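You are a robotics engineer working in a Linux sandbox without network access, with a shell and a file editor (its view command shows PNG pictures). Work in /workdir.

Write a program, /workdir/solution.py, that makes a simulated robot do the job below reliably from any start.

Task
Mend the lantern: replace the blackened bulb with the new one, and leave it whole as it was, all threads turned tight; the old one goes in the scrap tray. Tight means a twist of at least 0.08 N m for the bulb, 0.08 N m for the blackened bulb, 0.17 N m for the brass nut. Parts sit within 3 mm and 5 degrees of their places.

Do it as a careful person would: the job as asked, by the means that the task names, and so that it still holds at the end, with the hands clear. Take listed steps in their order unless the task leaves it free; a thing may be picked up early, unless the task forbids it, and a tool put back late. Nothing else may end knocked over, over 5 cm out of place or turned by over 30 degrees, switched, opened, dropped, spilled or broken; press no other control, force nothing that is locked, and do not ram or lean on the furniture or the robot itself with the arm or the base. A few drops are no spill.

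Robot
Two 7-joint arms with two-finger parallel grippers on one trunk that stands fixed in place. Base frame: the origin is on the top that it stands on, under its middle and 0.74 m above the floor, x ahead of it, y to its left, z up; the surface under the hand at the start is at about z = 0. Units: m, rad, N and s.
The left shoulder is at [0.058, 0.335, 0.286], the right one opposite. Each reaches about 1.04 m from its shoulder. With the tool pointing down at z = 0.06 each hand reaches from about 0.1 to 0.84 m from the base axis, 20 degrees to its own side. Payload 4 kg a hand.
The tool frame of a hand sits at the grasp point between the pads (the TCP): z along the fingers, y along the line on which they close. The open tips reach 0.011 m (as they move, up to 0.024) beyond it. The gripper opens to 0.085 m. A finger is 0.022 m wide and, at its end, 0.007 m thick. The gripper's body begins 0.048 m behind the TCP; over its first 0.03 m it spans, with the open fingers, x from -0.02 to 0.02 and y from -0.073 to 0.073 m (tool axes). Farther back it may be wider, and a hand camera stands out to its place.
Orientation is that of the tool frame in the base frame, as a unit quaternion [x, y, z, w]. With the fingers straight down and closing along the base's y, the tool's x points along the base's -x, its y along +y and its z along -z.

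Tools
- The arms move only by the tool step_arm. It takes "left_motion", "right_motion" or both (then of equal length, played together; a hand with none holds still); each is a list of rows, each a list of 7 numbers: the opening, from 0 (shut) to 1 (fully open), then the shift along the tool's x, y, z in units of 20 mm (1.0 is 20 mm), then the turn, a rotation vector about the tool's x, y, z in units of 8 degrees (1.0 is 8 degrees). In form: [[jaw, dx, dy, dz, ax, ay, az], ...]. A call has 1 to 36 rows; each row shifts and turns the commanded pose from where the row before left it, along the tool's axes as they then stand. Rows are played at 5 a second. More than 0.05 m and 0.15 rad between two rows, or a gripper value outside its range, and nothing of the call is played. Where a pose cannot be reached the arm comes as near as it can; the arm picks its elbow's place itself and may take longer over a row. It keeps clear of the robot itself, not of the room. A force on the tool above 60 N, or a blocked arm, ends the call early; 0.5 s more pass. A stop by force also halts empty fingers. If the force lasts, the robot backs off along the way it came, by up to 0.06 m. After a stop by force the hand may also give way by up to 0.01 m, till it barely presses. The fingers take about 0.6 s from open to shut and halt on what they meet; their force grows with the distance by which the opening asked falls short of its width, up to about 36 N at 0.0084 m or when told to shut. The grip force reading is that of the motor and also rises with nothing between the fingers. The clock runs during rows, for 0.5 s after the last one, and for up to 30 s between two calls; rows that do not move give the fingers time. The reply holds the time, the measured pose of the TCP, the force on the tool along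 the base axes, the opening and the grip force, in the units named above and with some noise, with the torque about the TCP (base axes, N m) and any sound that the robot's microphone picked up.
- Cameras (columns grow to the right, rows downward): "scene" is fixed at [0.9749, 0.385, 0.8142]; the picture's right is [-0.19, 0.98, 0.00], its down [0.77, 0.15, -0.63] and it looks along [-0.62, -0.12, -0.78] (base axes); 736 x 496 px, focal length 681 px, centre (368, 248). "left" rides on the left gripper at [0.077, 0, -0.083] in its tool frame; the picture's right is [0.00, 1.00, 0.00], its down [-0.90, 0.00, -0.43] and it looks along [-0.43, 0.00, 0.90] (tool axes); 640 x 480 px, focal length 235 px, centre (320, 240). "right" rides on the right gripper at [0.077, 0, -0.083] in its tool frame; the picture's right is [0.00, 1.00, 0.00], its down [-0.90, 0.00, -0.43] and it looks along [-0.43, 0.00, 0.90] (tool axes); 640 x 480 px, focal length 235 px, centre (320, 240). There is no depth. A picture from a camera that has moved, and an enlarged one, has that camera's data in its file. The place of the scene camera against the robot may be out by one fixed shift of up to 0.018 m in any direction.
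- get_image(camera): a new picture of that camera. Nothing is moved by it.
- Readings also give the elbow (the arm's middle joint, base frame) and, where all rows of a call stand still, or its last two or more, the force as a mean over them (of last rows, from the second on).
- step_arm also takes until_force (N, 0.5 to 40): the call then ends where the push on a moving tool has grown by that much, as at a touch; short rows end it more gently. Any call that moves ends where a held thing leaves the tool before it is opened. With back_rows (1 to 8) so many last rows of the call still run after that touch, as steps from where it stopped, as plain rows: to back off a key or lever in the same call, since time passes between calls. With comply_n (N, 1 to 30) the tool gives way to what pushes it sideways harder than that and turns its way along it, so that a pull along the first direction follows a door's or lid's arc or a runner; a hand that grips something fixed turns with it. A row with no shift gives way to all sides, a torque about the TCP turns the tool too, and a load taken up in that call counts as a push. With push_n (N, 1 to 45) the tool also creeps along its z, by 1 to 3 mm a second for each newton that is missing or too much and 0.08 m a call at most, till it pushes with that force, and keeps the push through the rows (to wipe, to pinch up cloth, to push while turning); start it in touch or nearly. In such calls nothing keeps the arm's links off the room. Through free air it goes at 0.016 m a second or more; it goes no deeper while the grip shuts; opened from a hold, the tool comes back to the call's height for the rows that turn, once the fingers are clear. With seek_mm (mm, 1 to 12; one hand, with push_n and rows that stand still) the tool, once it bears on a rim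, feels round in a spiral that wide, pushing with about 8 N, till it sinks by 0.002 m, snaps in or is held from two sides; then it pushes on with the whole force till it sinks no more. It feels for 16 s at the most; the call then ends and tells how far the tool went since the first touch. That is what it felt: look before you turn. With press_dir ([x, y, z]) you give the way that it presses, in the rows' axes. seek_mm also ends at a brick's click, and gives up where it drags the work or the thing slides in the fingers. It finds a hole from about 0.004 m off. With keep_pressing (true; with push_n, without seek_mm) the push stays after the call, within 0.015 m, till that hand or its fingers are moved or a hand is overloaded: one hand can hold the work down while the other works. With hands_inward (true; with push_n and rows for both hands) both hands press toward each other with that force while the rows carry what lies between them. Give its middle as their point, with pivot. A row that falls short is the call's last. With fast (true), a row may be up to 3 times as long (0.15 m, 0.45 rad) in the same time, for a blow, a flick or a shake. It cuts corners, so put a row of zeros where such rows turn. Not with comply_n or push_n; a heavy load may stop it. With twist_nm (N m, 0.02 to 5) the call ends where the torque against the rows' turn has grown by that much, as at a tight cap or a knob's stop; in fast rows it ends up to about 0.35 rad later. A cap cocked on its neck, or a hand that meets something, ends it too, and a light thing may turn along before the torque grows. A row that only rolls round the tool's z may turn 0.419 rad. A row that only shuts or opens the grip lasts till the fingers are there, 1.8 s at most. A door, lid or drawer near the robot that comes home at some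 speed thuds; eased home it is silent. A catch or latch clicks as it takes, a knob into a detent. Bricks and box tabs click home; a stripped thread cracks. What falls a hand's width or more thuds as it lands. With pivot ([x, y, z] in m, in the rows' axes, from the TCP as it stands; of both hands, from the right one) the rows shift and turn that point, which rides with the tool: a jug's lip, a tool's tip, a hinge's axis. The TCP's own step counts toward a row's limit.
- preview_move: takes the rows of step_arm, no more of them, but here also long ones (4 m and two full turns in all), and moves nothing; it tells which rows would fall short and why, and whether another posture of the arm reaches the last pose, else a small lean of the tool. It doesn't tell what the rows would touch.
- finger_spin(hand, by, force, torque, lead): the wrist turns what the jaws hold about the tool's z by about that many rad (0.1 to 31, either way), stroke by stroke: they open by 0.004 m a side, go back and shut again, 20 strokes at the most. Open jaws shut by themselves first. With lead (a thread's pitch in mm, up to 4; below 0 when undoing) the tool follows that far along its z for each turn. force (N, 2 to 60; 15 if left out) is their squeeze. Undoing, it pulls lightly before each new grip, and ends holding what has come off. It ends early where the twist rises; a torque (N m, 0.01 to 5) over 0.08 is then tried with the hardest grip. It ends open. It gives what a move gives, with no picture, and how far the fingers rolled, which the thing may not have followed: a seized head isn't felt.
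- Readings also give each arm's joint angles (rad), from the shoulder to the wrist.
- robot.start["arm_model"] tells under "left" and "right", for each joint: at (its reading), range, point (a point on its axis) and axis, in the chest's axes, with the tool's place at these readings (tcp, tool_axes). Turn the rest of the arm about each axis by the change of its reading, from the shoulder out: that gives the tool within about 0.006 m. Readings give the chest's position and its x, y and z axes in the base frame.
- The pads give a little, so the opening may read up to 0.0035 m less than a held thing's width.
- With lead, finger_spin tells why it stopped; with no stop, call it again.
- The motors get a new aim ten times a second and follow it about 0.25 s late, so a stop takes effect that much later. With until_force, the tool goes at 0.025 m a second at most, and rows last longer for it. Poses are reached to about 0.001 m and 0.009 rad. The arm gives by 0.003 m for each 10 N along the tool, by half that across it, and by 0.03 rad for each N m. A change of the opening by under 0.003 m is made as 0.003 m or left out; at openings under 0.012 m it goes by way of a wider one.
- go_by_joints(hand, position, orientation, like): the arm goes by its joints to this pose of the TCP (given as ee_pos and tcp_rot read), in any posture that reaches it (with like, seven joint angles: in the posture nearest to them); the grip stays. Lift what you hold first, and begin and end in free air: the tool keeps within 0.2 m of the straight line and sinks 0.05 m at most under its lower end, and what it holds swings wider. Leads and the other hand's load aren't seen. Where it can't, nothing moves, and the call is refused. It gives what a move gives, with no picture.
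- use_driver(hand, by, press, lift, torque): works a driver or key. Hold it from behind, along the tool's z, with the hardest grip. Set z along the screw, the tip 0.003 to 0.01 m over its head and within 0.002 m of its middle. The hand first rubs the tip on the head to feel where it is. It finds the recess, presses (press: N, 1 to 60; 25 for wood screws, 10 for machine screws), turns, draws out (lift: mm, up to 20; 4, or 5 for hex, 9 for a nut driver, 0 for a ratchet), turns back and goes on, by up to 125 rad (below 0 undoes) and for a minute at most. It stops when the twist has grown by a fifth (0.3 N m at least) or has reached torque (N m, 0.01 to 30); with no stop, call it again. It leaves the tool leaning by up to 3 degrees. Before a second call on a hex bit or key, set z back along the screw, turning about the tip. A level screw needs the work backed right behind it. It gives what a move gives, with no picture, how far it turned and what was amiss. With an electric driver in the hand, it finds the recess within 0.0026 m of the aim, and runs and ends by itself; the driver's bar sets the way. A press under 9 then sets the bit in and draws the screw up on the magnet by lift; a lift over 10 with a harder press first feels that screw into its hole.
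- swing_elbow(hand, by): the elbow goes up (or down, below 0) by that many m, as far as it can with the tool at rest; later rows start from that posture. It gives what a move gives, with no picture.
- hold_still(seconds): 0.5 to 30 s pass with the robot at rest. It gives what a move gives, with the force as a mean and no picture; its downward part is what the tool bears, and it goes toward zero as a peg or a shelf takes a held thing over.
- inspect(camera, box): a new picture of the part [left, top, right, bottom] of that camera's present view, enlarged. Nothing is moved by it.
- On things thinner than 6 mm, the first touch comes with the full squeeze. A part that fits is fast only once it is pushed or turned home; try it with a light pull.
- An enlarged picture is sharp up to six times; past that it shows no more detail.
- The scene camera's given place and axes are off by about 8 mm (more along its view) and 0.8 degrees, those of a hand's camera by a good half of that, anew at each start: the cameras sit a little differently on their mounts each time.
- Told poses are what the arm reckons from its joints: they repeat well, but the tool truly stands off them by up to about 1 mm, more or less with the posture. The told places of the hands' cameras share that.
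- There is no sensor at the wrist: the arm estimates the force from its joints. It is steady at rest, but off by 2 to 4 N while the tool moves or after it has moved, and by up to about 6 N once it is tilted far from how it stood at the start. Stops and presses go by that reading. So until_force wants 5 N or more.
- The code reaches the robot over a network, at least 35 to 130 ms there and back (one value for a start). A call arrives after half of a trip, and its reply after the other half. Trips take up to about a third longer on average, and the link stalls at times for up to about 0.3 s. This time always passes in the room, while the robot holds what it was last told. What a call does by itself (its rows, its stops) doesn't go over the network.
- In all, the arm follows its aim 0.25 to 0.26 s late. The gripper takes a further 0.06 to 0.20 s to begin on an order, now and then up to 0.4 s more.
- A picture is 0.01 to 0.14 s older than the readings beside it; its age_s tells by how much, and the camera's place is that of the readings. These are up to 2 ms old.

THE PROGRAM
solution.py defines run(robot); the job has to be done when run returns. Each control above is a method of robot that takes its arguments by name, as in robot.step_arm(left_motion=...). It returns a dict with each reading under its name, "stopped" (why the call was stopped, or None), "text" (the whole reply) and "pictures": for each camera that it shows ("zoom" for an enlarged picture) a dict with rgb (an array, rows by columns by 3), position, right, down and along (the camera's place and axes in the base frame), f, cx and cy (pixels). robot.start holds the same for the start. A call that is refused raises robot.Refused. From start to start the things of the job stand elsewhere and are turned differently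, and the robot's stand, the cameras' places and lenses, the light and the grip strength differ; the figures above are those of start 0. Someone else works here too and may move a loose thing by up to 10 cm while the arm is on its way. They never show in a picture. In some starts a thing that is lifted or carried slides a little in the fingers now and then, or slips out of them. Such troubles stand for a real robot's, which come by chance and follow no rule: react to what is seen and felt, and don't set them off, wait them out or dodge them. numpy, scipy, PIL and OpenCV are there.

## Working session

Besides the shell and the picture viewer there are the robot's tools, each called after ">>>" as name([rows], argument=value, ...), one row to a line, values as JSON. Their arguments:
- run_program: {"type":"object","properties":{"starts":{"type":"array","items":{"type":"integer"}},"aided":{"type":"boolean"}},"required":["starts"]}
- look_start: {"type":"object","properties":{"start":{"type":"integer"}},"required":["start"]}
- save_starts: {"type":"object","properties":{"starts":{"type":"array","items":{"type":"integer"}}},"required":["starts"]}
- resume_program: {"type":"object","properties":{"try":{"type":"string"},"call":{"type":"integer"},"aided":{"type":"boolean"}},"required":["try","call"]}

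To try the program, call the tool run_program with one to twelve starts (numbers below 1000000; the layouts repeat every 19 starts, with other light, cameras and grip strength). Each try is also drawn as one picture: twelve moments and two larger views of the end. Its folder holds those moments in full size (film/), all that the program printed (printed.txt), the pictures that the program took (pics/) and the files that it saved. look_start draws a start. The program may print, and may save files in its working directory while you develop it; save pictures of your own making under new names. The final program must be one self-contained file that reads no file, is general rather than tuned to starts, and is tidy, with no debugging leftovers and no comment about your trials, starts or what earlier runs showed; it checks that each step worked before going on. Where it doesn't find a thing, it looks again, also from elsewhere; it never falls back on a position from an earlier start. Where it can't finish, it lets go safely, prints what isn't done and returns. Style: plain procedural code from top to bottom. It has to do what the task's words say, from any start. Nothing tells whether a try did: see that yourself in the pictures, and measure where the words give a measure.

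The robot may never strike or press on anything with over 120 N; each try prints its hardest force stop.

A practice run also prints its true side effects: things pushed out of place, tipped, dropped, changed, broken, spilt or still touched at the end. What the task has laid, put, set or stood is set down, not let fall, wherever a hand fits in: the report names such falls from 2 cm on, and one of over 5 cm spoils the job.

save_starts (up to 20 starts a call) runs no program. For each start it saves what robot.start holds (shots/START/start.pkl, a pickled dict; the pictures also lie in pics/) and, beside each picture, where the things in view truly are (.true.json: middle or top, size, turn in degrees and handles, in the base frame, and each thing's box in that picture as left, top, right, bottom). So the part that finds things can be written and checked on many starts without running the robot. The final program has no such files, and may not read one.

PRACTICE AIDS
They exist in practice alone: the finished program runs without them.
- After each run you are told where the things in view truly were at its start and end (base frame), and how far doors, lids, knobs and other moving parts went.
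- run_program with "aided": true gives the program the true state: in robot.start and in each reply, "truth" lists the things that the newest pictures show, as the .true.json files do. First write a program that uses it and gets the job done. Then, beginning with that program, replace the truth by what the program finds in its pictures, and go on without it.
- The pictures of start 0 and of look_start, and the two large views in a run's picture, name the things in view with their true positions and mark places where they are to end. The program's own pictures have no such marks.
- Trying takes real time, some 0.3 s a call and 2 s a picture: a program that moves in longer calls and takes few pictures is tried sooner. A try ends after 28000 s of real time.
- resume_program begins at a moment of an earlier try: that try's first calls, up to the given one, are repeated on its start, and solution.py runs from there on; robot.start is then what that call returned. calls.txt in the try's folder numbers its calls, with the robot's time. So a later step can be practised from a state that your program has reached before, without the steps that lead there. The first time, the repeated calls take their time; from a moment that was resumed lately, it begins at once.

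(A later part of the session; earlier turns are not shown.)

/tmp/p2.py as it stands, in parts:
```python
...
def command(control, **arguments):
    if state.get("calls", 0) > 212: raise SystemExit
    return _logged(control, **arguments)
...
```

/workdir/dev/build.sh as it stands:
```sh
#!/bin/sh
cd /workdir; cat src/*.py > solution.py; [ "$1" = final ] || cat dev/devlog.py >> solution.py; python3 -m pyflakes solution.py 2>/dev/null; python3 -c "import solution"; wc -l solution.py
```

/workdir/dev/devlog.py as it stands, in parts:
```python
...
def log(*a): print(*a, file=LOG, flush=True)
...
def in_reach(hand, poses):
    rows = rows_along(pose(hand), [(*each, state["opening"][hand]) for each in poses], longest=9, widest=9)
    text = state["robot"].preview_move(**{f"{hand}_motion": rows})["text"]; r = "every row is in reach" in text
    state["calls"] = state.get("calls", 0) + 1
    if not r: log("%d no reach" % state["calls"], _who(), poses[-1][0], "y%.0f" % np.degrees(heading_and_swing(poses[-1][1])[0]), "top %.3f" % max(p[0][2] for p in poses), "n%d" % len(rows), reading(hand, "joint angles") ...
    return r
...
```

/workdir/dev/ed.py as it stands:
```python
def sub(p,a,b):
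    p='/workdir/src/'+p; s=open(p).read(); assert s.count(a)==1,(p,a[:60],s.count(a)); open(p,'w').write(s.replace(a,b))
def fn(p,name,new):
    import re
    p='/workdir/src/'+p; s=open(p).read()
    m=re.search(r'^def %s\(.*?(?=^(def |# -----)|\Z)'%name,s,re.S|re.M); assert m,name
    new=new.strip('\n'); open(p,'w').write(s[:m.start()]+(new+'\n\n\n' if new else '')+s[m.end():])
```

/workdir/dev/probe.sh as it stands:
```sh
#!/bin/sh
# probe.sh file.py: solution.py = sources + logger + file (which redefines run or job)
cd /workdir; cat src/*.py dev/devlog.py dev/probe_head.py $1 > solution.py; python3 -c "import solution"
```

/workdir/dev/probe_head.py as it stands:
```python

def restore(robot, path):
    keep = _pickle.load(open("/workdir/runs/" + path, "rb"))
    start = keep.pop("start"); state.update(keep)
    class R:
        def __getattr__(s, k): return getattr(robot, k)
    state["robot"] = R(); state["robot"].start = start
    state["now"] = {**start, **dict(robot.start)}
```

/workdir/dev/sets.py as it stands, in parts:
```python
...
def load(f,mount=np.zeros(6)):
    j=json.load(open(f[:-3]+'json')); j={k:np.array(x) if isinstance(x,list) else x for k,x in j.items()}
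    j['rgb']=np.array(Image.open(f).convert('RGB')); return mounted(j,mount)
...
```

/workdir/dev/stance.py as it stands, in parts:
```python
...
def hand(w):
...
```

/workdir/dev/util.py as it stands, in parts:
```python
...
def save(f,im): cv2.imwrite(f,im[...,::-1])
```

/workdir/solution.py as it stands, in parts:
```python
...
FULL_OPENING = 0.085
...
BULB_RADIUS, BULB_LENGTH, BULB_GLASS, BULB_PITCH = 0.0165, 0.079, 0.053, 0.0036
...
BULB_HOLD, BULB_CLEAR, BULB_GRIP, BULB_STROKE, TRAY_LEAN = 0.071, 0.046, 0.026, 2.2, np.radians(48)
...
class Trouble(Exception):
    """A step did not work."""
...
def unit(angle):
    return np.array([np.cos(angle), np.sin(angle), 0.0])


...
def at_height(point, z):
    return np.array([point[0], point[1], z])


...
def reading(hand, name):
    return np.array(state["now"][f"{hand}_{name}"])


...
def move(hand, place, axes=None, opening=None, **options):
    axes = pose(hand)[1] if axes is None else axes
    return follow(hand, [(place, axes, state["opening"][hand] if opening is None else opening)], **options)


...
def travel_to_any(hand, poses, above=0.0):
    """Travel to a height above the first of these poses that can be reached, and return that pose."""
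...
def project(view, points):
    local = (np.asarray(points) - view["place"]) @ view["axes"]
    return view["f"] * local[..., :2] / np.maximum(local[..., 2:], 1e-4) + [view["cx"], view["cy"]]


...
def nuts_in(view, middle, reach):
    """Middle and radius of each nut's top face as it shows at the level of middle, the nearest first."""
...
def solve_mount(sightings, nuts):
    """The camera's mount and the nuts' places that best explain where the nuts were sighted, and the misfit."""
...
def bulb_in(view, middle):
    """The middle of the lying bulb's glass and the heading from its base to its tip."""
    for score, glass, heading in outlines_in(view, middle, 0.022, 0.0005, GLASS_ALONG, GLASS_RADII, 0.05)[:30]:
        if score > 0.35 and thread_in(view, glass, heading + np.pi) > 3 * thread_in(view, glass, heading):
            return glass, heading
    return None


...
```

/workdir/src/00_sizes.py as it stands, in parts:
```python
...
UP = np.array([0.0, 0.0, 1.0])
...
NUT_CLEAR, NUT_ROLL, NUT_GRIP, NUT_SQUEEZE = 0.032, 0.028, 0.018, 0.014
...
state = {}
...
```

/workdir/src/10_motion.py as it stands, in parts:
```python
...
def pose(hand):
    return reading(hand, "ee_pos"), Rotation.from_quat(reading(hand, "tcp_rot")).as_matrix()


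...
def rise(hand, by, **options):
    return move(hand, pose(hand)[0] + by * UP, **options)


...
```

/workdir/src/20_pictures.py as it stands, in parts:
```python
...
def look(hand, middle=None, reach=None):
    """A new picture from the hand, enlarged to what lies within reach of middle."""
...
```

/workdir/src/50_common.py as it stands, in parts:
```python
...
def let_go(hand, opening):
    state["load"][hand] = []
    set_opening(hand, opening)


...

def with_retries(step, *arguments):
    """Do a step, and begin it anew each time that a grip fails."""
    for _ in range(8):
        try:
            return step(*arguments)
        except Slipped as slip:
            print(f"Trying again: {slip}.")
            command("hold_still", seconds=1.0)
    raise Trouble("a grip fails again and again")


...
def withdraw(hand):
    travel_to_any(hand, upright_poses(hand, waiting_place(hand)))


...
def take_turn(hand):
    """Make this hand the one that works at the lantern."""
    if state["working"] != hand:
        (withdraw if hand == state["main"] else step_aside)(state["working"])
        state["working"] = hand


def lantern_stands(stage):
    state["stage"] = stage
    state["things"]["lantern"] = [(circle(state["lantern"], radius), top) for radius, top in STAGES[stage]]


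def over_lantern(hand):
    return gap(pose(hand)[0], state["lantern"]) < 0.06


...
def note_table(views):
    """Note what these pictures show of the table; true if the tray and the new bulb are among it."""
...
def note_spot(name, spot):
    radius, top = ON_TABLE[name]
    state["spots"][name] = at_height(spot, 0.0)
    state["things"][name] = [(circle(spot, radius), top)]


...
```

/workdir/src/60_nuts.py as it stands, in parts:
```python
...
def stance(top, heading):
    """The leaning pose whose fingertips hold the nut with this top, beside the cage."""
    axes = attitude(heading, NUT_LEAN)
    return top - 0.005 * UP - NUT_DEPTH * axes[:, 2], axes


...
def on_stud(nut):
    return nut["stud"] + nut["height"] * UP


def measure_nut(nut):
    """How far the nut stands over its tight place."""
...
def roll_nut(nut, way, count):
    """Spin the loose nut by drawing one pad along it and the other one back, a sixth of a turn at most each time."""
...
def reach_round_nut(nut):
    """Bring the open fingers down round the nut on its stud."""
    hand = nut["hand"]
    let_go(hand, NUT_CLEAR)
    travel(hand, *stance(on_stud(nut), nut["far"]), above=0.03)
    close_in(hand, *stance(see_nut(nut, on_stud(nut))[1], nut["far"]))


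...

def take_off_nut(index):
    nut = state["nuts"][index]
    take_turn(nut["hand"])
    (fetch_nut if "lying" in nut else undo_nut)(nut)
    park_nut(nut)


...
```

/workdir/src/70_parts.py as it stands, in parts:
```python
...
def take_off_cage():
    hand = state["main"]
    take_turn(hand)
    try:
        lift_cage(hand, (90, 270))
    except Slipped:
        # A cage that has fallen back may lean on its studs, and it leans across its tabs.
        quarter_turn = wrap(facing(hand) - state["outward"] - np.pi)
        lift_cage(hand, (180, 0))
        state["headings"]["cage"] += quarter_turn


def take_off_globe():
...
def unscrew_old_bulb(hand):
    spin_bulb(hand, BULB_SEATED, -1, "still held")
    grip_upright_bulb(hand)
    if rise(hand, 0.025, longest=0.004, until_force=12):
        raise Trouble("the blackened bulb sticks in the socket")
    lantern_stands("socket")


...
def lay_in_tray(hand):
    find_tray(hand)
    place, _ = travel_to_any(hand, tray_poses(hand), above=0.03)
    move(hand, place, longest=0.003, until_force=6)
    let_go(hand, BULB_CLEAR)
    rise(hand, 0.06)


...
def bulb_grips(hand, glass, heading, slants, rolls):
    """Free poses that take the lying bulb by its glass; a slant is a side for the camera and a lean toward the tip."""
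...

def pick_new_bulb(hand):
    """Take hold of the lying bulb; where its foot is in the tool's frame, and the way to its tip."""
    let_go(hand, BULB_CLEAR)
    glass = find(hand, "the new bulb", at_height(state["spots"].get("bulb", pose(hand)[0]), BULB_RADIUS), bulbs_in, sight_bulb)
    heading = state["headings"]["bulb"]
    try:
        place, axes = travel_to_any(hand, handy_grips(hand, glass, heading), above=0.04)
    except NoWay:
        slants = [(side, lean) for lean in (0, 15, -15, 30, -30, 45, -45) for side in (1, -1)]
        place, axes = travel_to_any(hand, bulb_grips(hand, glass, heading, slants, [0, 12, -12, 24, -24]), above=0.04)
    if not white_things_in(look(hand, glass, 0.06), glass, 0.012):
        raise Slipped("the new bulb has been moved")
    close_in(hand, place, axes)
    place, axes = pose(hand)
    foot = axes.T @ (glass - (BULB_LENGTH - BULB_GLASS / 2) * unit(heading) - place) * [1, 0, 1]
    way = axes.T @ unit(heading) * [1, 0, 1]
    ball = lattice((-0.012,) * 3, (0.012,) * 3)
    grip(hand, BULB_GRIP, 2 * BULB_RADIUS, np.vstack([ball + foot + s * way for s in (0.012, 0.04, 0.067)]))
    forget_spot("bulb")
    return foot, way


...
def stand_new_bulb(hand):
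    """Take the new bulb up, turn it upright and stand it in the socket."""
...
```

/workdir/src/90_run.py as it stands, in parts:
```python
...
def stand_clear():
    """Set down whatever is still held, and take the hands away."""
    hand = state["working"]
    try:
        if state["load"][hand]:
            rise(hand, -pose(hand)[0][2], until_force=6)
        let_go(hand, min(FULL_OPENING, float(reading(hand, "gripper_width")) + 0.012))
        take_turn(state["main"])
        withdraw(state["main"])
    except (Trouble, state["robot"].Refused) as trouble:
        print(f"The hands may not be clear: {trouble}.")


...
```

```bash
cd /workdir; for r in runs/064_start* runs/059_start*; do echo $r $(awk '$4=="step_arm"{d=$2-p; if (d>11 && n<14) {printf "%s:%.0f ", $1, d; n++}} {p=$2}' $r/calls.txt); done; sed -n 53,150p src/30_finders.py
```

```text
runs/064_start226
runs/064_start227
runs/064_start229 111:12 136:11
runs/064_start230 173:11
runs/064_start231
runs/064_start232
runs/064_start233
runs/064_start234
runs/064_start235
runs/064_start236 68:16
runs/064_start237 114:12
runs/064_start247 79:11
runs/059_start215 91:11
runs/059_start216
runs/059_start217 465:12 563:11 567:11
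runs/059_start218
runs/059_start219 509:12 511:12
runs/059_start220 102:11
runs/059_start221
runs/059_start222 437:11
runs/059_start223
runs/059_start224
runs/059_start225 99:11 101:12 107:11 109:12 165:11 171:11
runs/059_start228
def bare_table_in(view, grid):
    colours = against_table(view, grid, 1.0)
    level = brightness(colours)
    smooth = np.hypot(*np.gradient(level)) < 0.035
    return smooth & (level > 0.75) & (level < 1.4) & (np.abs(warmth(colours)) < 0.06) & (gap(grid, view["place"]) < 0.42)


def wooden_things_in(view, middle, reach):
    """Patches that show wood both at the table's level and at the height of the bulb's block."""
    grid = level_grid(middle, reach, 0.0, 0.002)
    wood = gap(grid, view["place"]) < 0.45
    for z in (0.002, BLOCK_TOP - 0.004):
        colours = against_table(view, grid + z * UP)
        wood &= (warmth(colours) > 0.3) & ~is_red(colours)
    return patches(cv2.morphologyEx(wood.astype(np.uint8), cv2.MORPH_OPEN, np.ones((5, 5))), grid, 0.001)


def tray_in(view, middle, reach):
    """The corners of the red tray's rim, if all of it shows."""
    grid = level_grid(middle, reach, TRAY_TOP, 0.002)
    for patch in patches(is_red(against_table(view, grid)), grid, 0.012):
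        frame = cv2.minAreaRect(patch[:, :2].astype(np.float32))
        if np.abs(np.sort(frame[1]) - [0.12, 0.16]).max() < 0.02:
            return np.array([at_height(corner, TRAY_TOP) for corner in cv2.boxPoints(frame)], float)
    return None


def holds_bulb(view, tray):
    """Whether something as large as a bulb hides the red floor of the tray with these corners."""
    steps = np.linspace(0.1, 0.9, 60)[:, None]
    colours = colours_at(view, tray[0] + steps[:, None] * (tray[1] - tray[0]) + steps * (tray[3] - tray[0]))
    return np.mean(colours[..., 0] < 1.4 * colours[..., 1]) > 0.05


def leaflet_in(views, lantern):
    """The leaning leaflet as a flight of slabs, from the edge that it stands on."""
    grid = level_grid(lantern, 0.45, 0.0, 0.003)
    paper = np.zeros(grid.shape[:2], np.uint8)
    for view in views:
        colours = against_table(view, grid, 0.7)
        tint = np.nan_to_num(warmth(colours))
        seen = (tint > 0.05) & (tint < 0.2) & (brightness(colours) > 0.9) & (gap(grid, lantern) < 0.45)
        paper |= cv2.morphologyEx(seen.astype(np.uint8), cv2.MORPH_OPEN, np.ones((3, 3)))
    for patch in patches(cv2.morphologyEx(paper, cv2.MORPH_CLOSE, np.ones((7, 7))), grid, 0.01)[:1]:
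        hull = cv2.approxPolyDP(cv2.convexHull(patch[:, :2].astype(np.float32)), 0.006, True)[:, 0]
        corners = [at_height(corner, 0.0) for corner in hull]
        edges = [(a, b) for a, b in zip(corners, corners[1:] + corners[:1]) if np.cross(b - a, lantern - a)[2] < 0]
        if edges:
            a, b = max(edges, key=lambda edge: gap(*edge))
            along = (b - a) / gap(a, b)
            spare, back = max(0.01, LEAFLET_LENGTH - gap(a, b)), np.cross(UP, along)
            return [([end + depth * back for end in (a - spare * along, b + spare * along)
                      for depth in (step * LEAFLET_RUN / 20, LEAFLET_DEPTH)], (step + 1) * LEAFLET_TOP / 20)
                    for step in range(20)]
    return []


def white_things_in(view, middle, reach):
    """Places where something white and as small as the bulb's glass lies, the likeliest first."""
    cell = 0.002
    grid = level_grid(middle, reach + 0.05, BULB_RADIUS, cell)
    white = np.nan_to_num(against_table(view, grid).min(-1), nan=1.0)
    score = share(white, disc(0.011, cell)) - np.maximum(1, share(np.maximum(white, 1), disc(0.046, cell) - disc(0.036, cell, 0.046)))
    return peaks(score * (gap(grid, middle) < reach), grid, 0.08, 0.05, 4)


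def thread_in(view, glass, heading):
    """How strongly ribs of the bulb's pitch show beyond this end of its glass."""
    steps, sides = np.arange(0.031, 0.05, 0.0003), np.linspace(-0.008, 0.008, 9)[:, None, None] * unit(heading + np.pi / 2)
    slopes = np.gradient(brightness(colours_at(view, glass + steps[:, None] * unit(heading) + sides, 1.0)), axis=1)
    return np.abs(np.nan_to_num(slopes) @ (np.hanning(len(steps)) * np.exp(2j * np.pi * steps / BULB_PITCH))).mean()


def outlines_in(view, middle, reach, cell, along, radii, slope):
    """Score, middle and heading of the best fits of a lying round thing, whose edge has this slope of brightness per cell."""
    grid, local = level_grid(middle, reach + max(along) + 0.006, middle[2], cell), level_grid(np.zeros(3), max(along) + 0.01, 0.0, cell)
    slopes = np.gradient(np.nan_to_num(brightness(against_table(view, grid, 1.0)), nan=1.0))
    edges = np.sign(slope) * np.array(slopes) / np.maximum(np.hypot(*slopes), abs(slope))
    fits = []
    for heading in np.radians(np.arange(0, 360, 2)):
        width = np.interp(local @ unit(heading), along, radii, left=0, right=0)
        outline = np.gradient(ndimage.gaussian_filter(1.0 * (np.abs(local @ unit(heading + np.pi / 2)) < width), 0.8))
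        score = sum(cv2.filter2D(edge, -1, part) for edge, part in zip(edges, outline)) / np.hypot(*outline).sum()
        score *= gap(grid, middle) < reach
        fits.append((score.max(), grid.reshape(-1, 3)[score.argmax()], heading))
    return sorted(fits, key=lambda fit: -fit[0])


def bulb_in(view, middle):
    """The middle of the lying bulb's glass and the heading from its base to its tip."""
    for score, glass, heading in outlines_in(view, middle, 0.022, 0.0005, GLASS_ALONG, GLASS_RADII, 0.05)[:30]:
        if score > 0.35 and thread_in(view, glass, heading + np.pi) > 3 * thread_in(view, glass, heading):
            return glass, heading
    return None


def cage_in(view, middle, reach):
    """The middle of the cage's foot, at the level of middle, and the heading of its tabs."""
```

```bash
cd /workdir; ls runs/066_start236/*.pkl; cat > /tmp/p236b.py <<'EOF'
def run(robot):
    restore(robot, "066_start236/state_041_take_off_nut.pkl")
    log(robot.start["text"])
    state["working"] = "left"; state["opening"]["left"] = NUT_CLEAR
    state["mount"]["left"] = np.array([-0.0028, -0.0006, 0.0021, 0.0004, 0.0048, -0.0093])
    nut = state["nuts"][0]; nut["stud"] = np.array([0.1999, -0.3421, 0.075]); nut["radius"] = 0.0123
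    r = command("hold_still", seconds=0.5); log(r["text"])
    try:
        measure_nut(nut)
        roll_nut(nut, 1, 5)
    except Trouble as t:
        log("trouble", t)
    log(state["now"]["text"])
    command("hold_still", seconds=1.0)
    let_go("left", NUT_CLEAR)
    log(state["now"]["text"])
    p, R = pose("left")
    in_reach("left", [(p + 0.06 * UP, R)])
    in_reach("left", [(p + 0.02 * UP, R)])
    try:
        reach_round_nut(nut)
    except Trouble as t:
        log("trouble", t)
        rise("left", 0.03)
        log(state["now"]["text"])
        look("left", nut["stud"], 0.04)
        try:
            reach_round_nut(nut)
        except Trouble as t:
            log("trouble", t)
EOF
dev/probe.sh /tmp/p236b.py
```

```text
runs/066_start236/state_000_prepare.pkl
runs/066_start236/state_041_take_off_nut.pkl
```

>>> resume_program(try="064_start236", call=68, aided=true)

```text
start 236: the program ran to its end; ended at 104 s after 19 calls; force stops 0; side effects: none; picture: runs/067_start236/film.png
truly, at the start (base frame, m): glass globe middle [0.247, -0.389, 0.103], turned -45.0 degrees; wire cage middle [0.247, -0.389, 0.12], turned -45.0 degrees; bulb middle [0.276, -0.586, 0.016], turned 62.0 degrees; brass nut middle [0.201, -0.342, 0.067], turned -45.0 degrees; brass nut middle [0.294, -0.436, 0.067], turned -45.0 degrees; blackened bulb middle [0.247, -0.389, 0.098], turned -45.0 degrees; scrap tray top [0.521, -0.461, 0.004], turned 111.0 degrees; leaflet middle [0.38, -0.1, 0.133], turned -50.0 degrees; bulb block middle [0.342, -0.681, 0.012], turned -43.0 degrees; scrap tray middle [0.521, -0.461, 0.015], turned -69.0 degrees
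truly, at the end (base frame, m): glass globe middle [0.247, -0.389, 0.103], turned -45.0 degrees; wire cage middle [0.248, -0.389, 0.12], turned -45.0 degrees; bulb middle [0.276, -0.586, 0.016], turned 62.0 degrees; brass nut middle [0.201, -0.342, 0.067], turned 139.0 degrees; brass nut middle [0.294, -0.436, 0.067], turned -45.0 degrees; blackened bulb middle [0.247, -0.389, 0.098], turned -45.0 degrees; scrap tray top [0.521, -0.461, 0.004], turned 111.0 degrees; leaflet middle [0.38, -0.1, 0.133], turned -50.0 degrees; bulb block middle [0.342, -0.681, 0.012], turned -43.0 degrees; scrap tray middle [0.521, -0.461, 0.015], turned -69.0 degrees
```

```bash
cd /workdir; dev/build.sh final; grep -v "^right_\|^chest" runs/067_start236/log.txt | cut -c1-520; ls runs/067_start236/pics
```

```text
1848 solution.py
clock: 80.9
left_ee_pos: [0.1994, -0.3383, 0.0904]
left_tcp_rot: [0.714, -0.687, 0.098, 0.091]
left_force: [-2.4, -0.5, 3.2]
left_moment: [0.25, -0.2, 0.02]
left_gripper_width: 0.0336
left_finger_force: 0.0
left_joint angles: [1.405, 0.901, 0.127, 1.201, -0.206, 0.789, 0.318]
left_elbow: [0.12, 0.0048, 0.5471]
left joints allow a turn about the tool's z of: [0.524, -3.84]
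42 _run_code<_run_module_as_main r t82 322.2 -892.7 221.0 y115 l0 F[ 0  1 -2] M-0.15 w85.2/0 e-37 q[-1.4  0.9 -0.7  0.9  0.6  1.5 -0.3]
clock: 82.0
left_ee_pos: [0.1996, -0.3383, 0.0903]
left_tcp_rot: [0.715, -0.686, 0.098, 0.092]
left_force: [-2.1, -0.3, 3.4]
left_mean force: [-2.2, -0.43, 3.31]
left_moment: [0.21, -0.17, 0.0]
left_gripper_width: 0.0336
left_finger_force: 0.1
left_joint angles: [1.403, 0.901, 0.127, 1.199, -0.206, 0.789, 0.319]
left_elbow: [0.12, 0.005, 0.5458]
43 measure_nut l t83 200.2 -338.4 89.8 y93 l15 F[-1 -2  5] M-0.01 w34.0/1 e-4
44 pic
  = see_nut ([ 0.2    -0.3422  0.0749], [ 0.2    -0.3422  0.075 ], 0.01229)
  = measure_nut -0.00006
45 roll_nut<_run_code l t84 197.9 -336.9 89.2 y110 l15 F[ 1 -1  5] M-0.09 w30.8/3 e-10
46 roll_nut<_run_code l t86 190.6 -329.3 87.7 y109 l15 F[-4 -3  2] M0.05 w24.4/0 e-10
47 roll_nut<_run_code<_run_module_as_main l t93 193.4 -327.7 85.9 y110 l15 F[ 0 -3  2] M0.00 w30.0/0 e-10
48 roll_nut<_run_code l t94 198.4 -337.0 88.1 y110 l15 F[-1  2  3] M0.00 w32.0/2 e-10
clock: 94.4
left_ee_pos: [0.1984, -0.337, 0.0881]
left_tcp_rot: [0.81, -0.572, 0.105, 0.072]
left_force: [-0.6, 2.4, 2.9]
left_moment: [0.03, 0.09, 0.0]
left_gripper_width: 0.032
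left_finger_force: 2.5
left_joint angles: [1.51, 0.913, 0.262, 1.194, -0.23, 0.808, -0.005]
left_elbow: [0.086, -0.003, 0.542]
left joints allow a turn about the tool's z of: [0.698, -3.142]
49 _run_code<_run_module_as_main l t96 198.5 -337.0 88.1 y110 l15 F[-1  3  3] M0.02 w32.0/2 e-10 q[ 1.5  0.9  0.3  1.2 -0.2  0.8 -0. ]
50 set_opening<let_go l t97 198.5 -337.0 88.1 y110 l15 F[-1  3  3] M0.01 w32.0/2 e-10
clock: 96.7
left_ee_pos: [0.1985, -0.337, 0.0881]
left_tcp_rot: [0.81, -0.572, 0.105, 0.072]
left_force: [-0.6, 2.8, 3.2]
left_mean force: [-0.59, 2.92, 3.17]
left_moment: [0.05, 0.07, 0.01]
left_gripper_width: 0.032
left_finger_force: 1.7
left_joint angles: [1.51, 0.913, 0.262, 1.194, -0.232, 0.808, -0.003]
left_elbow: [0.086, -0.003, 0.542]
left joints allow a turn about the tool's z of: [0.698, -3.142]
53 set_opening<let_go<reach_round_nut l t98 198.5 -337.0 88.1 y110 l15 F[-1  3  3] M0.01 w32.0/2 e-10
55 try_travel<travel_to_any<travel l t100 200.3 -337.2 206.2 y110 l15 F[ 0 -1  0] M0.04 w32.4/0 e-10 q[ 1.5  0.8  0.3  1.  -0.2  1.1 -0. ]
56 try_travel<travel_to_any<travel l t101 199.1 -337.1 207.3 y93 l15 F[-2 -1  0] M0.08 w32.4/0 e-6 q[ 1.4  0.8  0.2  1.  -0.2  1.1  0.3]
57 try_travel<travel_to_any<travel l t102 199.7 -337.0 117.8 y93 l15 F[ 0 -1  0] M0.04 w32.4/0 e-5 q[ 1.4  0.9  0.1  1.2 -0.2  0.9  0.3]
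58 pic
  = see_nut ([ 0.2    -0.3423  0.0751], [ 0.2    -0.3423  0.075 ], 0.01231)
59 close_in<reach_round_nut l t103 199.3 -337.7 117.6 y93 l15 F[ 0 -2  1] M0.05 w32.4/0 e-5
60 close_in<reach_round_nut l t104 200.1 -337.9 88.6 y93 l15 F[0 0 1] M0.12 w32.4/0 e-4
082_zoom.json
082_zoom.png
098_zoom.json
098_zoom.png
```

```bash
cd /workdir; cat > /tmp/p236c.py <<'EOF'
def run(robot):
    restore(robot, "066_start236/state_041_take_off_nut.pkl")
    log(robot.start["text"])
    state["working"] = "left"; state["opening"]["left"] = NUT_CLEAR; state["last"] = "left"
    state["mount"]["left"] = np.array([-0.0028, -0.0006, 0.0021, 0.0004, 0.0048, -0.0093])
    nut = state["nuts"][0]; nut["stud"] = np.array([0.1999, -0.3421, 0.075]); nut["radius"] = 0.0123
    command("hold_still", seconds=1.0)
    let_go("left", NUT_CLEAR)
    log(state["now"]["text"])
    look("left", nut["stud"], 0.04)
    p, R = pose("left")
    in_reach("left", [(p + 0.06 * UP, R)])
    in_reach("left", [(p + 0.02 * UP, R)])
    try:
        reach_round_nut(nut)
    except Trouble as t:
        log("trouble", t)
        rise("left", 0.03)
        log(state["now"]["text"])
        look("left", nut["stud"], 0.04)
        try:
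            reach_round_nut(nut)
        except Trouble as t:
            log("trouble", t)
EOF
dev/probe.sh /tmp/p236c.py
```

```text
(no output)
```

>>> resume_program(try="064_start236", call=72, aided=true)

```text
start 236: the program ran to its end; ended at 91 s after 19 calls; force stops 0; side effects: none; picture: runs/068_start236/film.png
truly, at the start (base frame, m): glass globe middle [0.247, -0.389, 0.103], turned -45.0 degrees; wire cage middle [0.247, -0.389, 0.12], turned -45.0 degrees; bulb middle [0.276, -0.586, 0.016], turned 62.0 degrees; brass nut middle [0.201, -0.342, 0.067], turned -45.0 degrees; brass nut middle [0.294, -0.436, 0.067], turned -45.0 degrees; blackened bulb middle [0.247, -0.389, 0.098], turned -45.0 degrees; scrap tray top [0.521, -0.461, 0.004], turned 111.0 degrees; leaflet middle [0.38, -0.1, 0.133], turned -50.0 degrees; bulb block middle [0.342, -0.681, 0.012], turned -43.0 degrees; scrap tray middle [0.521, -0.461, 0.015], turned -69.0 degrees
truly, at the end (base frame, m): glass globe middle [0.247, -0.389, 0.103], turned -45.0 degrees; wire cage middle [0.248, -0.389, 0.12], turned -45.0 degrees; bulb middle [0.276, -0.586, 0.016], turned 62.0 degrees; brass nut middle [0.201, -0.342, 0.067], turned 139.0 degrees; brass nut middle [0.294, -0.436, 0.067], turned -45.0 degrees; blackened bulb middle [0.247, -0.389, 0.098], turned -45.0 degrees; scrap tray top [0.521, -0.461, 0.004], turned 111.0 degrees; leaflet middle [0.38, -0.1, 0.133], turned -50.0 degrees; bulb block middle [0.342, -0.681, 0.012], turned -43.0 degrees; scrap tray middle [0.521, -0.461, 0.015], turned -69.0 degrees
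```

```bash
cd /workdir; dev/build.sh final; grep -v "^right_\|^chest" runs/068_start236/log.txt | cut -c1-620; ls runs/068_start236/pics
```

```text
1848 solution.py
clock: 84.6
left_ee_pos: [0.1939, -0.3307, 0.0884]
left_tcp_rot: [0.808, -0.575, 0.107, 0.075]
left_force: [-0.2, -1.2, 1.8]
left_moment: [0.27, 0.05, -0.06]
left_gripper_width: 0.0296
left_finger_force: 0.0
left_joint angles: [1.513, 0.894, 0.253, 1.239, -0.227, 0.775, 0.0]
left_elbow: [0.084, 0.0018, 0.5491]
left joints allow a turn about the tool's z of: [0.524, -2.793]
stopped in row 1 (left hand): the held thing left the tool; the commanded pose is now the measured one
42 _run_code<_run_module_as_main l t86 193.8 -330.7 88.5 y109 l15 F[-1 -1  2] M-0.07 w29.6/0 e-10 q[ 1.5  0.9  0.3  1.2 -0.2  0.8  0. ]
43 set_opening<let_go l t88 196.7 -329.1 90.2 y109 l15 F[1 4 5] M0.01 w34.0/2 e-10
clock: 87.5
left_ee_pos: [0.1967, -0.3291, 0.0902]
left_tcp_rot: [0.808, -0.574, 0.109, 0.072]
left_force: [0.7, 3.9, 5.2]
left_mean force: [0.36, 0.29, 3.1]
left_moment: [0.29, -0.11, 0.01]
left_gripper_width: 0.034
left_finger_force: 2.5
left_joint angles: [1.515, 0.89, 0.258, 1.239, -0.222, 0.778, -0.003]
left_elbow: [0.084, 0.0031, 0.549]
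left joints allow a turn about the tool's z of: [0.524, -2.793]
44 pic
47 set_opening<let_go<reach_round_nut l t88 196.8 -329.0 91.1 y109 l15 F[0 5 6] M-0.05 w32.0/3 e-10
48 no reach try_travel<travel_to_any<travel [ 0.1996 -0.3372  0.0884] y-267 top 0.207 n5 [ 1.5  0.9  0.3  1.2 -0.2  0.8 -0. ] left hand would fall short: row 1 (row 1: the arm would meet the other arm; short by 0.008 m and 0.0 rad; another posture of the arm reaches the last pose)
49 no reach try_travel<travel_to_any<travel [ 0.1996 -0.3372  0.0884] y-267 top 0.218 n25 [ 1.5  0.9  0.3  1.2 -0.2  0.8 -0. ] left hand would fall short: row 14, 15, 16, 17, 18, 19, 20, 21, 22, 23, 24, 25 (row 14: the arm would meet the robot's body; short by 0.0 m and 0.105 rad; another posture of the arm reaches the last pose)
50 no reach straighten<travel_to_any<travel [ 0.1814 -0.2548  0.36  ] y-251 top 0.360 n2 [ 1.5  0.9  0.3  1.2 -0.2  0.8 -0. ] left hand would fall short: row 2 (row 2: the arm would meet the other arm; short by 0.171 m and 0.0 rad; another posture of the arm reaches the last pose)
51 no reach try_travel<travel_to_any<travel [ 0.1996 -0.3372  0.0884] y-267 top 0.207 n5 [ 1.5  0.9  0.3  1.2 -0.2  0.8 -0. ] left hand would fall short: row 1 (row 1: the arm would meet the other arm; short by 0.008 m and 0.0 rad; another posture of the arm reaches the last pose)
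52 no reach try_travel<travel_to_any<travel [ 0.1996 -0.3372  0.0884] y-267 top 0.218 n25 [ 1.5  0.9  0.3  1.2 -0.2  0.8 -0. ] left hand would fall short: row 14, 15, 16, 17, 18, 19, 20, 21, 22, 23, 24, 25 (row 14: the arm would meet the robot's body; short by 0.0 m and 0.105 rad; another posture of the arm reaches the last pose)
trouble the left hand finds no clear way
53 _run_code l t90 194.5 -329.9 117.6 y110 l15 F[0 1 0] M-0.09 w33.2/0 e-10
clock: 90.2
left_ee_pos: [0.1945, -0.3299, 0.1176]
left_tcp_rot: [0.81, -0.572, 0.11, 0.074]
left_force: [-0.3, 0.8, -0.2]
left_moment: [0.03, -0.11, -0.09]
left_gripper_width: 0.0332
left_finger_force: 0.1
left_joint angles: [1.52, 0.853, 0.264, 1.218, -0.211, 0.831, -0.017]
left_elbow: [0.0821, 0.0121, 0.5611]
left joints allow a turn about the tool's z of: [0.524, -2.793]
54 pic
55 set_opening<let_go<reach_round_nut l t91 194.5 -330.0 117.5 y110 l15 F[0 1 0] M-0.08 w33.2/0 e-10
56 no reach try_travel<travel_to_any<travel [ 0.1996 -0.3372  0.0884] y-267 top 0.207 n5 [ 1.5  0.9  0.3  1.2 -0.2  0.8 -0. ] left hand would fall short: row 1 (row 1: the arm would meet the other arm; short by 0.022 m and 0.0 rad; another posture of the arm reaches the last pose)
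57 no reach try_travel<travel_to_any<travel [ 0.1996 -0.3372  0.0884] y-267 top 0.218 n25 [ 1.5  0.9  0.3  1.2 -0.2  0.8 -0. ] left hand would fall short: row 14, 15, 16, 17, 18, 19, 20, 21, 22, 23, 24, 25 (row 14: the arm would meet the robot's body; short by 0.0 m and 0.087 rad; another posture of the arm reaches the last pose)
58 no reach straighten<travel_to_any<travel [ 0.1793 -0.2552  0.36  ] y-250 top 0.360 n2 [ 1.5  0.9  0.3  1.2 -0.2  0.8 -0. ] left hand would fall short: row 2 (row 2: the arm would meet the other arm; short by 0.193 m and 0.0 rad; another posture of the arm reaches the last pose)
59 no reach try_travel<travel_to_any<travel [ 0.1996 -0.3372  0.0884] y-267 top 0.207 n5 [ 1.5  0.9  0.3  1.2 -0.2  0.8 -0. ] left hand would fall short: row 1 (row 1: the arm would meet the other arm; short by 0.022 m and 0.0 rad; another posture of the arm reaches the last pose)
60 no reach try_travel<travel_to_any<travel [ 0.1996 -0.3372  0.0884] y-267 top 0.218 n25 [ 1.5  0.9  0.3  1.2 -0.2  0.8 -0. ] left hand would fall short: row 14, 15, 16, 17, 18, 19, 20, 21, 22, 23, 24, 25 (row 14: the arm would meet the robot's body; short by 0.0 m and 0.087 rad; another posture of the arm reaches the last pose)
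trouble the left hand finds no clear way
088_zoom.json
088_zoom.png
098_zoom.json
098_zoom.png
```

```bash
cd /workdir; for r in runs/0[3-6]*_start*; do s=$(grep -h "^Stopped\|Traceback" $r/printed.txt 2>/dev/null | cut -c1-110); [ -n "$s" ] && echo "$r $s"; done; echo; cat runs/0[4-6]*_start*/printed.txt | grep "^Trying" | sort | uniq -c | sort -rn; cat dev/sets.py | head -50
```

```text
runs/030_start60 Stopped: a grip fails again and again. Not done: putting back the globe, putting back the cage, screwing the f
runs/030_start62 Stopped: a grip fails again and again. Not done: putting back the globe, putting back the cage, screwing the f
runs/031_start85 Stopped: a grip fails again and again. Not done: screwing the far nut tight, screwing the near nut tight.
runs/032_start89 Stopped: a grip fails again and again. Not done: taking off the cage, taking off the globe, laying the blacken
runs/032_start98 Stopped: a nut jams above its seat. Not done: screwing the near nut tight.
runs/032_start99 Stopped: the right hand finds no clear way. Not done: screwing the new bulb tight, putting back the globe, put
runs/033_start99 Stopped: a nut is not to be seen. Not done: screwing the far nut tight, screwing the near nut tight.
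runs/034_start94 Stopped: a nut does not come off. Not done: taking off the near nut, taking off the far nut, taking off the ca
runs/037_start159 Stopped: a nut is not to be seen. Not done: screwing the far nut tight, screwing the near nut tight.
runs/037_start161 Stopped: the cage is not to be seen. Not done: putting back the cage, screwing the far nut tight, screwing the
runs/042_start161 Traceback (most recent call last):
Traceback (most recent call last):
runs/043_start161 Traceback (most recent call last):
runs/044_start161 Traceback (most recent call last):
Traceback (most recent call last):
runs/046_start165 Stopped: a nut lies out of reach. Not done: taking off the far nut, taking off the cage, taking off the globe,
runs/046_start167 Stopped: the new bulb is not to be seen. Not done: screwing the new bulb tight, putting back the globe, puttin
runs/046_start173 Stopped: stopped in row 9 (left hand): the arm was blocked (hand on something outside); the commanded pose is 
runs/052_start207 Stopped: the right hand finds no clear way. Not done: putting back the cage, screwing the far nut tight, screw
runs/053_start209 Stopped: the globe is not to be seen. Not done: putting back the globe, putting back the cage, screwing the fa
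runs/053_start212 Stopped: a nut is not to be seen. Not done: screwing the far nut tight, screwing the near nut tight.
runs/054_start209 Stopped stopped in row 21 (left hand): the arm was blocked (upper arm on something outside); the commanded pos
runs/055_start212 Stopped a nut is not to be seen
runs/059_start218 Stopped: a nut does not come off. Not done: taking off the far nut, taking off the cage, taking off the globe,
runs/064_start227 Stopped: the right hand finds no clear way. Not done: screwing the new bulb tight, putting back the globe, put
runs/064_start236 Stopped: the left hand finds no clear way. Not done: taking off the near nut, taking off the far nut, taking o

     14 Trying again: the new bulb has to be laid where it is easier to take.
     10 Trying again: a part does not go into its seat.
      9 Trying again: the right hand lost what it held.
      5 Trying again: the right hand missed its grip.
      4 Trying again: the new bulb has been moved.
      4 Trying again: a nut does not go onto its stud.
      3 Trying again: the left hand lost what it held.
      3 Trying again: the cage has slid or swung in the fingers.
      3 Trying again: the cage did not stand upright.
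      2 Trying again: the right hand felt nothing under it.
      1 Trying again: the globe has been moved.
      1 Trying again: the globe did not stand upright.
      1 Trying again: a part catches on the way to its seat.
      1 Trying again: a nut did not lie flat.
import sys; sys.path.insert(0,'/workdir')
import pickle,glob,json,os,numpy as np,cv2
from PIL import Image
from solution import *
np.set_printoptions(precision=4,suppress=True,linewidth=200)
def load(f,mount=np.zeros(6)):
    j=json.load(open(f[:-3]+'json')); j={k:np.array(x) if isinstance(x,list) else x for k,x in j.items()}
    j['rgb']=np.array(Image.open(f).convert('RGB')); return mounted(j,mount)
def draw(view,P,col,im=None):
    im=view['rgb'].copy() if im is None else im
    for q in project(view,P):
        if abs(q).max()<3000: cv2.circle(im,(int(q[0]),int(q[1])),1,col,-1)
    return im
def true_of(start,name):
    for f in glob.glob('/workdir/shots/%d/pics/*.true.json'%(start%19)):
        for t in json.load(open(f))['things']:
            if t['name']==name and 'centre' in t: return t
def num(f): return int(os.path.basename(f).split('_')[0])
def starts():
    seen={}
    for f in sorted(glob.glob('/workdir/runs/*/pics/000_scene.png'))+sorted(glob.glob('/workdir/shots/*/pics/000_scene.png')):
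        d=f.split('/')[3]; seen.setdefault(int(d.split('start')[-1]),os.path.dirname(f))
    return sorted(seen.items())
def surveys():
    seen={}
    for d in sorted(glob.glob('/workdir/runs/*')):
        st=sorted(glob.glob(d+'/state_*take_off_nut.pkl'))
        if not st or not os.path.exists(d+'/state_000_prepare.pkl'): continue
        S=pickle.load(open(st[0],'rb')); h=S['main']
        pics=sorted(glob.glob(d+'/pics/*.png'),key=num); kinds=[os.path.basename(p)[:-4].split('_')[1] for p in pics]
        z=[i for i,k in enumerate(kinds) if k=='zoom']
        if not z: continue
        i=z[0]
        while i<len(kinds) and not (kinds[i]==h and kinds[i+1]==h and kinds[i+2]==h): i+=1
        j=i
        while kinds[j]==h: j+=1
        seen[int(d.split('start')[-1])]=(d,S,pics[i:j])
    return sorted(seen.items())
```

```bash
cd /workdir; ls runs/064_start227/pics | head -30; ls runs/064_start227/pics | tail -14; ls runs/053_start208/*.pkl; sed -n 1,48p runs/064_start227/calls.txt | awk '{printf "%s:%s ", $1,$4}'; cat runs/064_start227/pics/352_zoom.json
```

```text
000_left.json
000_left.png
000_right.json
000_right.png
000_scene.json
000_scene.png
010_scene.json
010_scene.png
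011_left.json
011_left.png
012_right.json
012_right.png
017_right.json
017_right.png
018_zoom.json
018_zoom.png
022_zoom.json
022_zoom.png
025_zoom.json
025_zoom.png
028_zoom.json
028_zoom.png
032_zoom.json
032_zoom.png
035_zoom.json
035_zoom.png
038_right.json
038_right.png
042_right.json
042_right.png
322_right.json
322_right.png
326_zoom.json
326_zoom.png
330_zoom.json
330_zoom.png
343_zoom.json
343_zoom.png
346_zoom.json
346_zoom.png
349_zoom.json
349_zoom.png
352_zoom.json
352_zoom.png
runs/053_start208/state_000_prepare.pkl
runs/053_start208/state_042_take_off_nut.pkl
runs/053_start208/state_131_take_off_nut.pkl
runs/053_start208/state_193_take_off_cage.pkl
runs/053_start208/state_210_take_off_globe.pkl
runs/053_start208/state_225_scrap_old_bulb.pkl
runs/053_start208/state_281_fit_new_bulb.pkl
runs/053_start208/state_352_put_back_globe.pkl
runs/053_start208/state_380_put_back_cage.pkl
runs/053_start208/state_410_put_back_nut.pkl
runs/053_start208/state_506_put_back_nut.pkl
1:preview_move 2:step_arm 3:preview_move 4:step_arm 5:preview_move 6:step_arm 7:preview_move 8:step_arm 9:get_image 10:get_image 11:get_image 12:preview_move 13:step_arm 14:preview_move 15:step_arm 16:get_image 17:inspect 18:preview_move 19:step_arm 20:inspect 21:preview_move 22:step_arm 23:inspect 24:preview_move 25:step_arm 26:inspect 27:preview_move 28:step_arm 29:inspect 30:preview_move 31:step_arm 32:inspect 33:preview_move 34:step_arm 35:get_image 36:preview_move 37:step_arm 38:get_image 39:preview_move 40:step_arm 41:get_image 42:preview_move 43:step_arm 44:preview_move 45:step_arm 46:inspect 47:preview_move 48:step_arm {"position": [0.3599, -0.6878, 0.2126], "right": [-0.7645, -0.6446, -0.0055], "down": [-0.5841, 0.6892, 0.4289], "along": [-0.2727, 0.331, -0.9033], "f": 518.9, "cx": 314.5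, "cy": 522.0, "age_s": 0.089}
```

```bash
cd /workdir; python3 - <<'EOF'
import sys; sys.path.insert(0,'dev')
from ed import *

fn('50_common.py','with_retries','''def back_off(hand):
    let_go(hand, min(FULL_OPENING, float(reading(hand, "gripper_width")) + 0.012))
    withdraw(hand)


def with_retries(step, *arguments):
    """Do a step; begin it anew when a grip fails, and from afar when something else stops the empty hand."""
    slips, fresh_starts = 8, 2
    while slips:
        try:
            return step(*arguments)
        except Slipped as slip:
            print(f"Trying again: {slip}.")
            slips -= 1
            command("hold_still", seconds=1.0)
        except Trouble as trouble:
            if state["load"][state["working"]] or not fresh_starts:
                raise
            print(f"Trying again: {trouble}.")
            fresh_starts -= 1
            back_off(state["working"])
    raise Trouble("a grip fails again and again")
''')

sub('90_run.py','''        let_go(hand, min(FULL_OPENING, float(reading(hand, "gripper_width")) + 0.012))
        take_turn(state["main"])
        withdraw(state["main"])
''','''        back_off(hand)
        if hand != state["main"]:
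            withdraw(state["main"])
''')

sub('60_nuts.py','''def take_off_nut(index):
    nut = state["nuts"][index]
    take_turn(nut["hand"])
    (fetch''','''def turn_to_nut(nut):
    """Give the nut's hand its turn; if it has stopped in mid-stroke, take it back to where the way up is free."""
    hand, (place, axes) = nut["hand"], stance(on_stud(nut), nut["far"])
    take_turn(hand)
    if np.linalg.norm(pose(hand)[0] - place) < 0.02:
        let_go(hand, NUT_CLEAR)
        rise(hand, 0.025)
        move(hand, place + 0.03 * UP, axes)


def take_off_nut(index):
    nut = state["nuts"][index]
    turn_to_nut(nut)
    (fetch''')
sub('60_nuts.py','''    nut = state["nuts"][index]
    take_turn(nut["hand"])
    (start_nut''','''    nut = state["nuts"][index]
    turn_to_nut(nut)
    (start_nut''')

sub('70_parts.py','''    hand = state["main"]
    unscrew_old_bulb(hand)
    try:
        lay_in_tray(hand)
    except Slipped:
        let_go(hand, BULB_CLEAR)
        if over_lantern(hand):
            lantern_stands("bulb")
            raise
    if not''','''    hand = state["main"]
    if state["stage"] == "bulb":
        unscrew_old_bulb(hand)
        try:
            lay_in_tray(hand)
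        except Slipped:
            let_go(hand, BULB_CLEAR)
            if over_lantern(hand):
                lantern_stands("bulb")
                raise
    if not''')
sub('70_parts.py','''    hand = state["main"]
    stand_new_bulb(hand)
''','''    hand = state["main"]
    if state["stage"] == "socket":
        stand_new_bulb(hand)
''')
sub('70_parts.py','''        place, axes = travel_to_any(hand, bulb_grips(hand, glass, heading, slants, [0, 12, -12, 24, -24]), above=0.04)
''','''        place, axes = travel_to_any(hand, any_grips(hand, glass, heading), above=0.04)
''')
sub('70_parts.py','''        slants = [(side, lean) for lean in (0, 15, -15, 30, -30, 45, -45) for side in (1, -1)]
''','')
sub('70_parts.py','''def pick_new_bulb(hand):''','''def any_grips(hand, glass, heading):
    """Grips from all sides; where something stands beside the middle of the glass, they lie toward one of its ends."""
    slants = [(side, lean) for lean in (0, 15, -15, 30, -30, 45, -45) for side in (1, -1)]
    for along in (0.0, -0.008, 0.008, 0.014):
        poses = bulb_grips(hand, glass + along * unit(heading), heading, slants, [0, 12, -12, 24, -24])
        if poses:
            break
    return poses


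def pick_new_bulb(hand):''')
EOF
dev/build.sh final; ls runs/064_start227/pics | sed -n 29,36p
cat > /tmp/o227.py <<'EOF'
import sys; sys.path.insert(0,'/workdir/dev')
from sets import *
import solution as S
d='/workdir/runs/064_start227/pics/'
keep=pickle.load(open('/workdir/runs/053_start208/state_281_fit_new_bulb.pkl','rb')); start=keep.pop('start'); state.update(keep)
class R: pass
state['robot']=R(); state['robot'].start=start; state['now']=dict(start)
sight=[]
for n in (22,25,28,32,35):
    v=load(d+'%03d_zoom.png'%n)
    for i,top in enumerate(state['tops']):
        sight+=[(v,i,project(v,s)) for s,_ in nuts_in(v,top,0.025)[:1]]
m,tops,mis=solve_mount(sight,state['tops']); print(m,tops,mis)
state['mount']['right']=m
views=[load(f,m) for f in sorted(glob.glob(d+'0[34]*_right.png'))]
print(len(views), note_table(views), state['spots'])
v=load(d+'352_zoom.png',m)
glass,heading=bulb_in(v,np.array([0.372,-0.68,BULB_RADIUS])); print(glass,np.degrees(heading))
note_spot('bulb',glass)
for along in (0,-0.008,0.008,0.011,0.014,0.017):
    slants = [(side, lean) for lean in (0, 15, -15, 30, -30, 45, -45) for side in (1, -1)]
    print(along,len(bulb_grips('right',glass+along*unit(heading),heading,slants,[0,12,-12,24,-24])))
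im=v['rgb'].copy()
for patch,top in state['things']['wood']:
    h=cv2.convexHull(patch[:,:2].astype(np.float32))[:,0]
    P=np.array([at_height(p,0.024) for p in h]); 
    cv2.polylines(im,[project(v,P).clip(-3000,3000).astype(np.int32)],True,(0,0,255),1)
Image.fromarray(im).save('/tmp/o227.png')
keep={k:v for k,v in state.items() if k not in('robot','now')}; keep['start']=start
pickle.dump(keep,open('/workdir/runs/064_start227/state_made.pkl','wb'))
EOF
python3 /tmp/o227.py
```

```text
1882 solution.py
042_right.json
042_right.png
045_right.json
045_right.png
051_zoom.json
051_zoom.png
054_zoom.json
054_zoom.png
[-0.0011 -0.0004 -0.0069 -0.0002  0.0013  0.0011] [array([ 0.2012, -0.3425,  0.075 ]), array([ 0.2951, -0.4352,  0.075 ])] 0.0001045358640928298
3 True {'bulb': array([ 0.3579, -0.72  ,  0.    ]), 'cage': array([ 0.5615, -0.7171,  0.    ]), 'globe': array([ 0.1316, -0.0378,  0.    ])}
[ 0.36   -0.688   0.0165] 260.0
0 0
-0.008 0
0.008 24
0.011 28
0.014 32
0.017 32
```

View /tmp/o227.png

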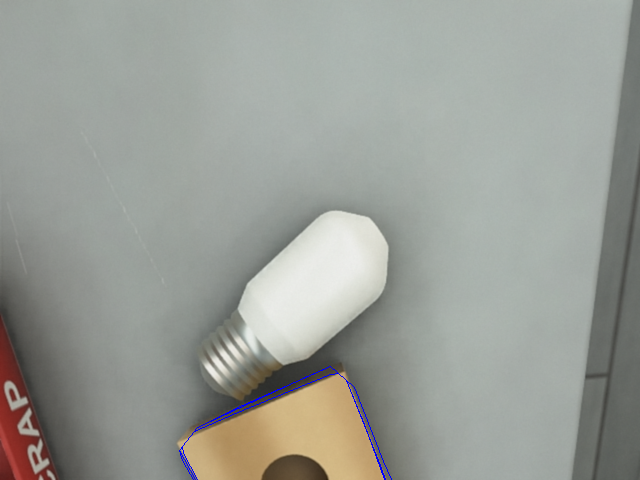

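```bash
cd /workdir; cat > /tmp/pboth.py <<'EOF'
def run(robot):
    if robot.start["clock"] > 300:
        restore(robot, "064_start227/state_made.pkl")
        state["last"] = "right"; state["opening"]["right"] = BULB_CLEAR; state["load"]["right"] = []
        state["spots"].pop("bulb"); state["things"].pop("bulb")
        with_retries(fit_new_bulb)
    else:
        restore(robot, "066_start236/state_041_take_off_nut.pkl")
        state["working"] = "left"; state["opening"]["left"] = NUT_ROLL; state["last"] = "left"
        state["mount"]["left"] = np.array([-0.0028, -0.0006, 0.0021, 0.0004, 0.0048, -0.0093])
        nut = state["nuts"][0]; nut["stud"] = np.array([0.1999, -0.3421, 0.075]); nut["radius"] = 0.0123
        command("hold_still", seconds=1.0)
        with_retries(take_off_nut, 0)
    stand_clear()
EOF
dev/probe.sh /tmp/pboth.py
```

```text
(no output)
```

>>> resume_program(try="064_start236", call=72, aided=true)

```text
start 236: the program ran to its end; ended at 1169 s after 351 calls; force stops 0; side effects: none; picture: runs/069_start236/film.png
truly, at the start (base frame, m): glass globe middle [0.247, -0.389, 0.103], turned -45.0 degrees; wire cage middle [0.247, -0.389, 0.12], turned -45.0 degrees; bulb middle [0.276, -0.586, 0.016], turned 62.0 degrees; brass nut middle [0.201, -0.342, 0.067], turned -45.0 degrees; brass nut middle [0.294, -0.436, 0.067], turned -45.0 degrees; blackened bulb middle [0.247, -0.389, 0.098], turned -45.0 degrees; scrap tray top [0.521, -0.461, 0.004], turned 111.0 degrees; leaflet middle [0.38, -0.1, 0.133], turned -50.0 degrees; bulb block middle [0.342, -0.681, 0.012], turned -43.0 degrees; scrap tray middle [0.521, -0.461, 0.015], turned -69.0 degrees
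truly, at the end (base frame, m): glass globe middle [0.247, -0.389, 0.103], turned -45.0 degrees; wire cage middle [0.248, -0.389, 0.12], turned -45.0 degrees; bulb middle [0.276, -0.586, 0.016], turned 62.0 degrees; brass nut middle [0.239, -0.316, 0.064], turned 71.0 degrees; brass nut middle [0.294, -0.436, 0.067], turned -45.0 degrees; blackened bulb middle [0.247, -0.389, 0.098], turned -45.0 degrees; scrap tray top [0.521, -0.461, 0.004], turned 111.0 degrees; leaflet middle [0.38, -0.1, 0.133], turned -50.0 degrees; bulb block middle [0.342, -0.681, 0.012], turned -43.0 degrees; scrap tray middle [0.521, -0.461, 0.015], turned -69.0 degrees
```

>>> resume_program(try="064_start227", call=296, aided=true)

```text
start 227: the program ran to its end; ended at 884 s after 98 calls; force stops 0; side effects: none; picture: runs/070_start227/film.png
truly, at the start (base frame, m): glass globe middle [0.247, -0.389, 0.103], turned -45.0 degrees; wire cage middle [0.247, -0.389, 0.12], turned -45.0 degrees; bulb middle [0.356, -0.714, 0.016], turned -104.0 degrees; brass nut middle [0.201, -0.342, 0.067], turned -45.0 degrees; brass nut middle [0.294, -0.436, 0.067], turned -45.0 degrees; blackened bulb middle [0.247, -0.389, 0.098], turned -45.0 degrees; scrap tray top [0.449, -0.522, 0.004], turned 136.0 degrees; scrap tray middle [0.449, -0.522, 0.015], turned -44.0 degrees; bulb block middle [0.319, -0.625, 0.012], turned -28.0 degrees; leaflet middle [0.52, -0.254, 0.133], turned -38.0 degrees
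truly, at the end (base frame, m): glass globe middle [0.131, -0.037, 0.047], turned 49.0 degrees; wire cage middle [0.558, -0.717, 0.064], turned -128.0 degrees; bulb middle [0.247, -0.389, 0.098], turned -82.0 degrees; brass nut middle [0.238, -0.315, 0.064], turned -168.0 degrees; brass nut middle [0.258, -0.462, 0.064], turned -171.0 degrees; blackened bulb middle [0.44, -0.513, 0.02], turned -55.0 degrees; scrap tray top [0.449, -0.522, 0.004], turned 136.0 degrees; leaflet middle [0.52, -0.254, 0.133], turned -38.0 degrees; scrap tray middle [0.449, -0.522, 0.015], turned -44.0 degrees; bulb block middle [0.319, -0.625, 0.012], turned -28.0 degrees
Trying again: the new bulb has to be laid where it is easier to take.
```

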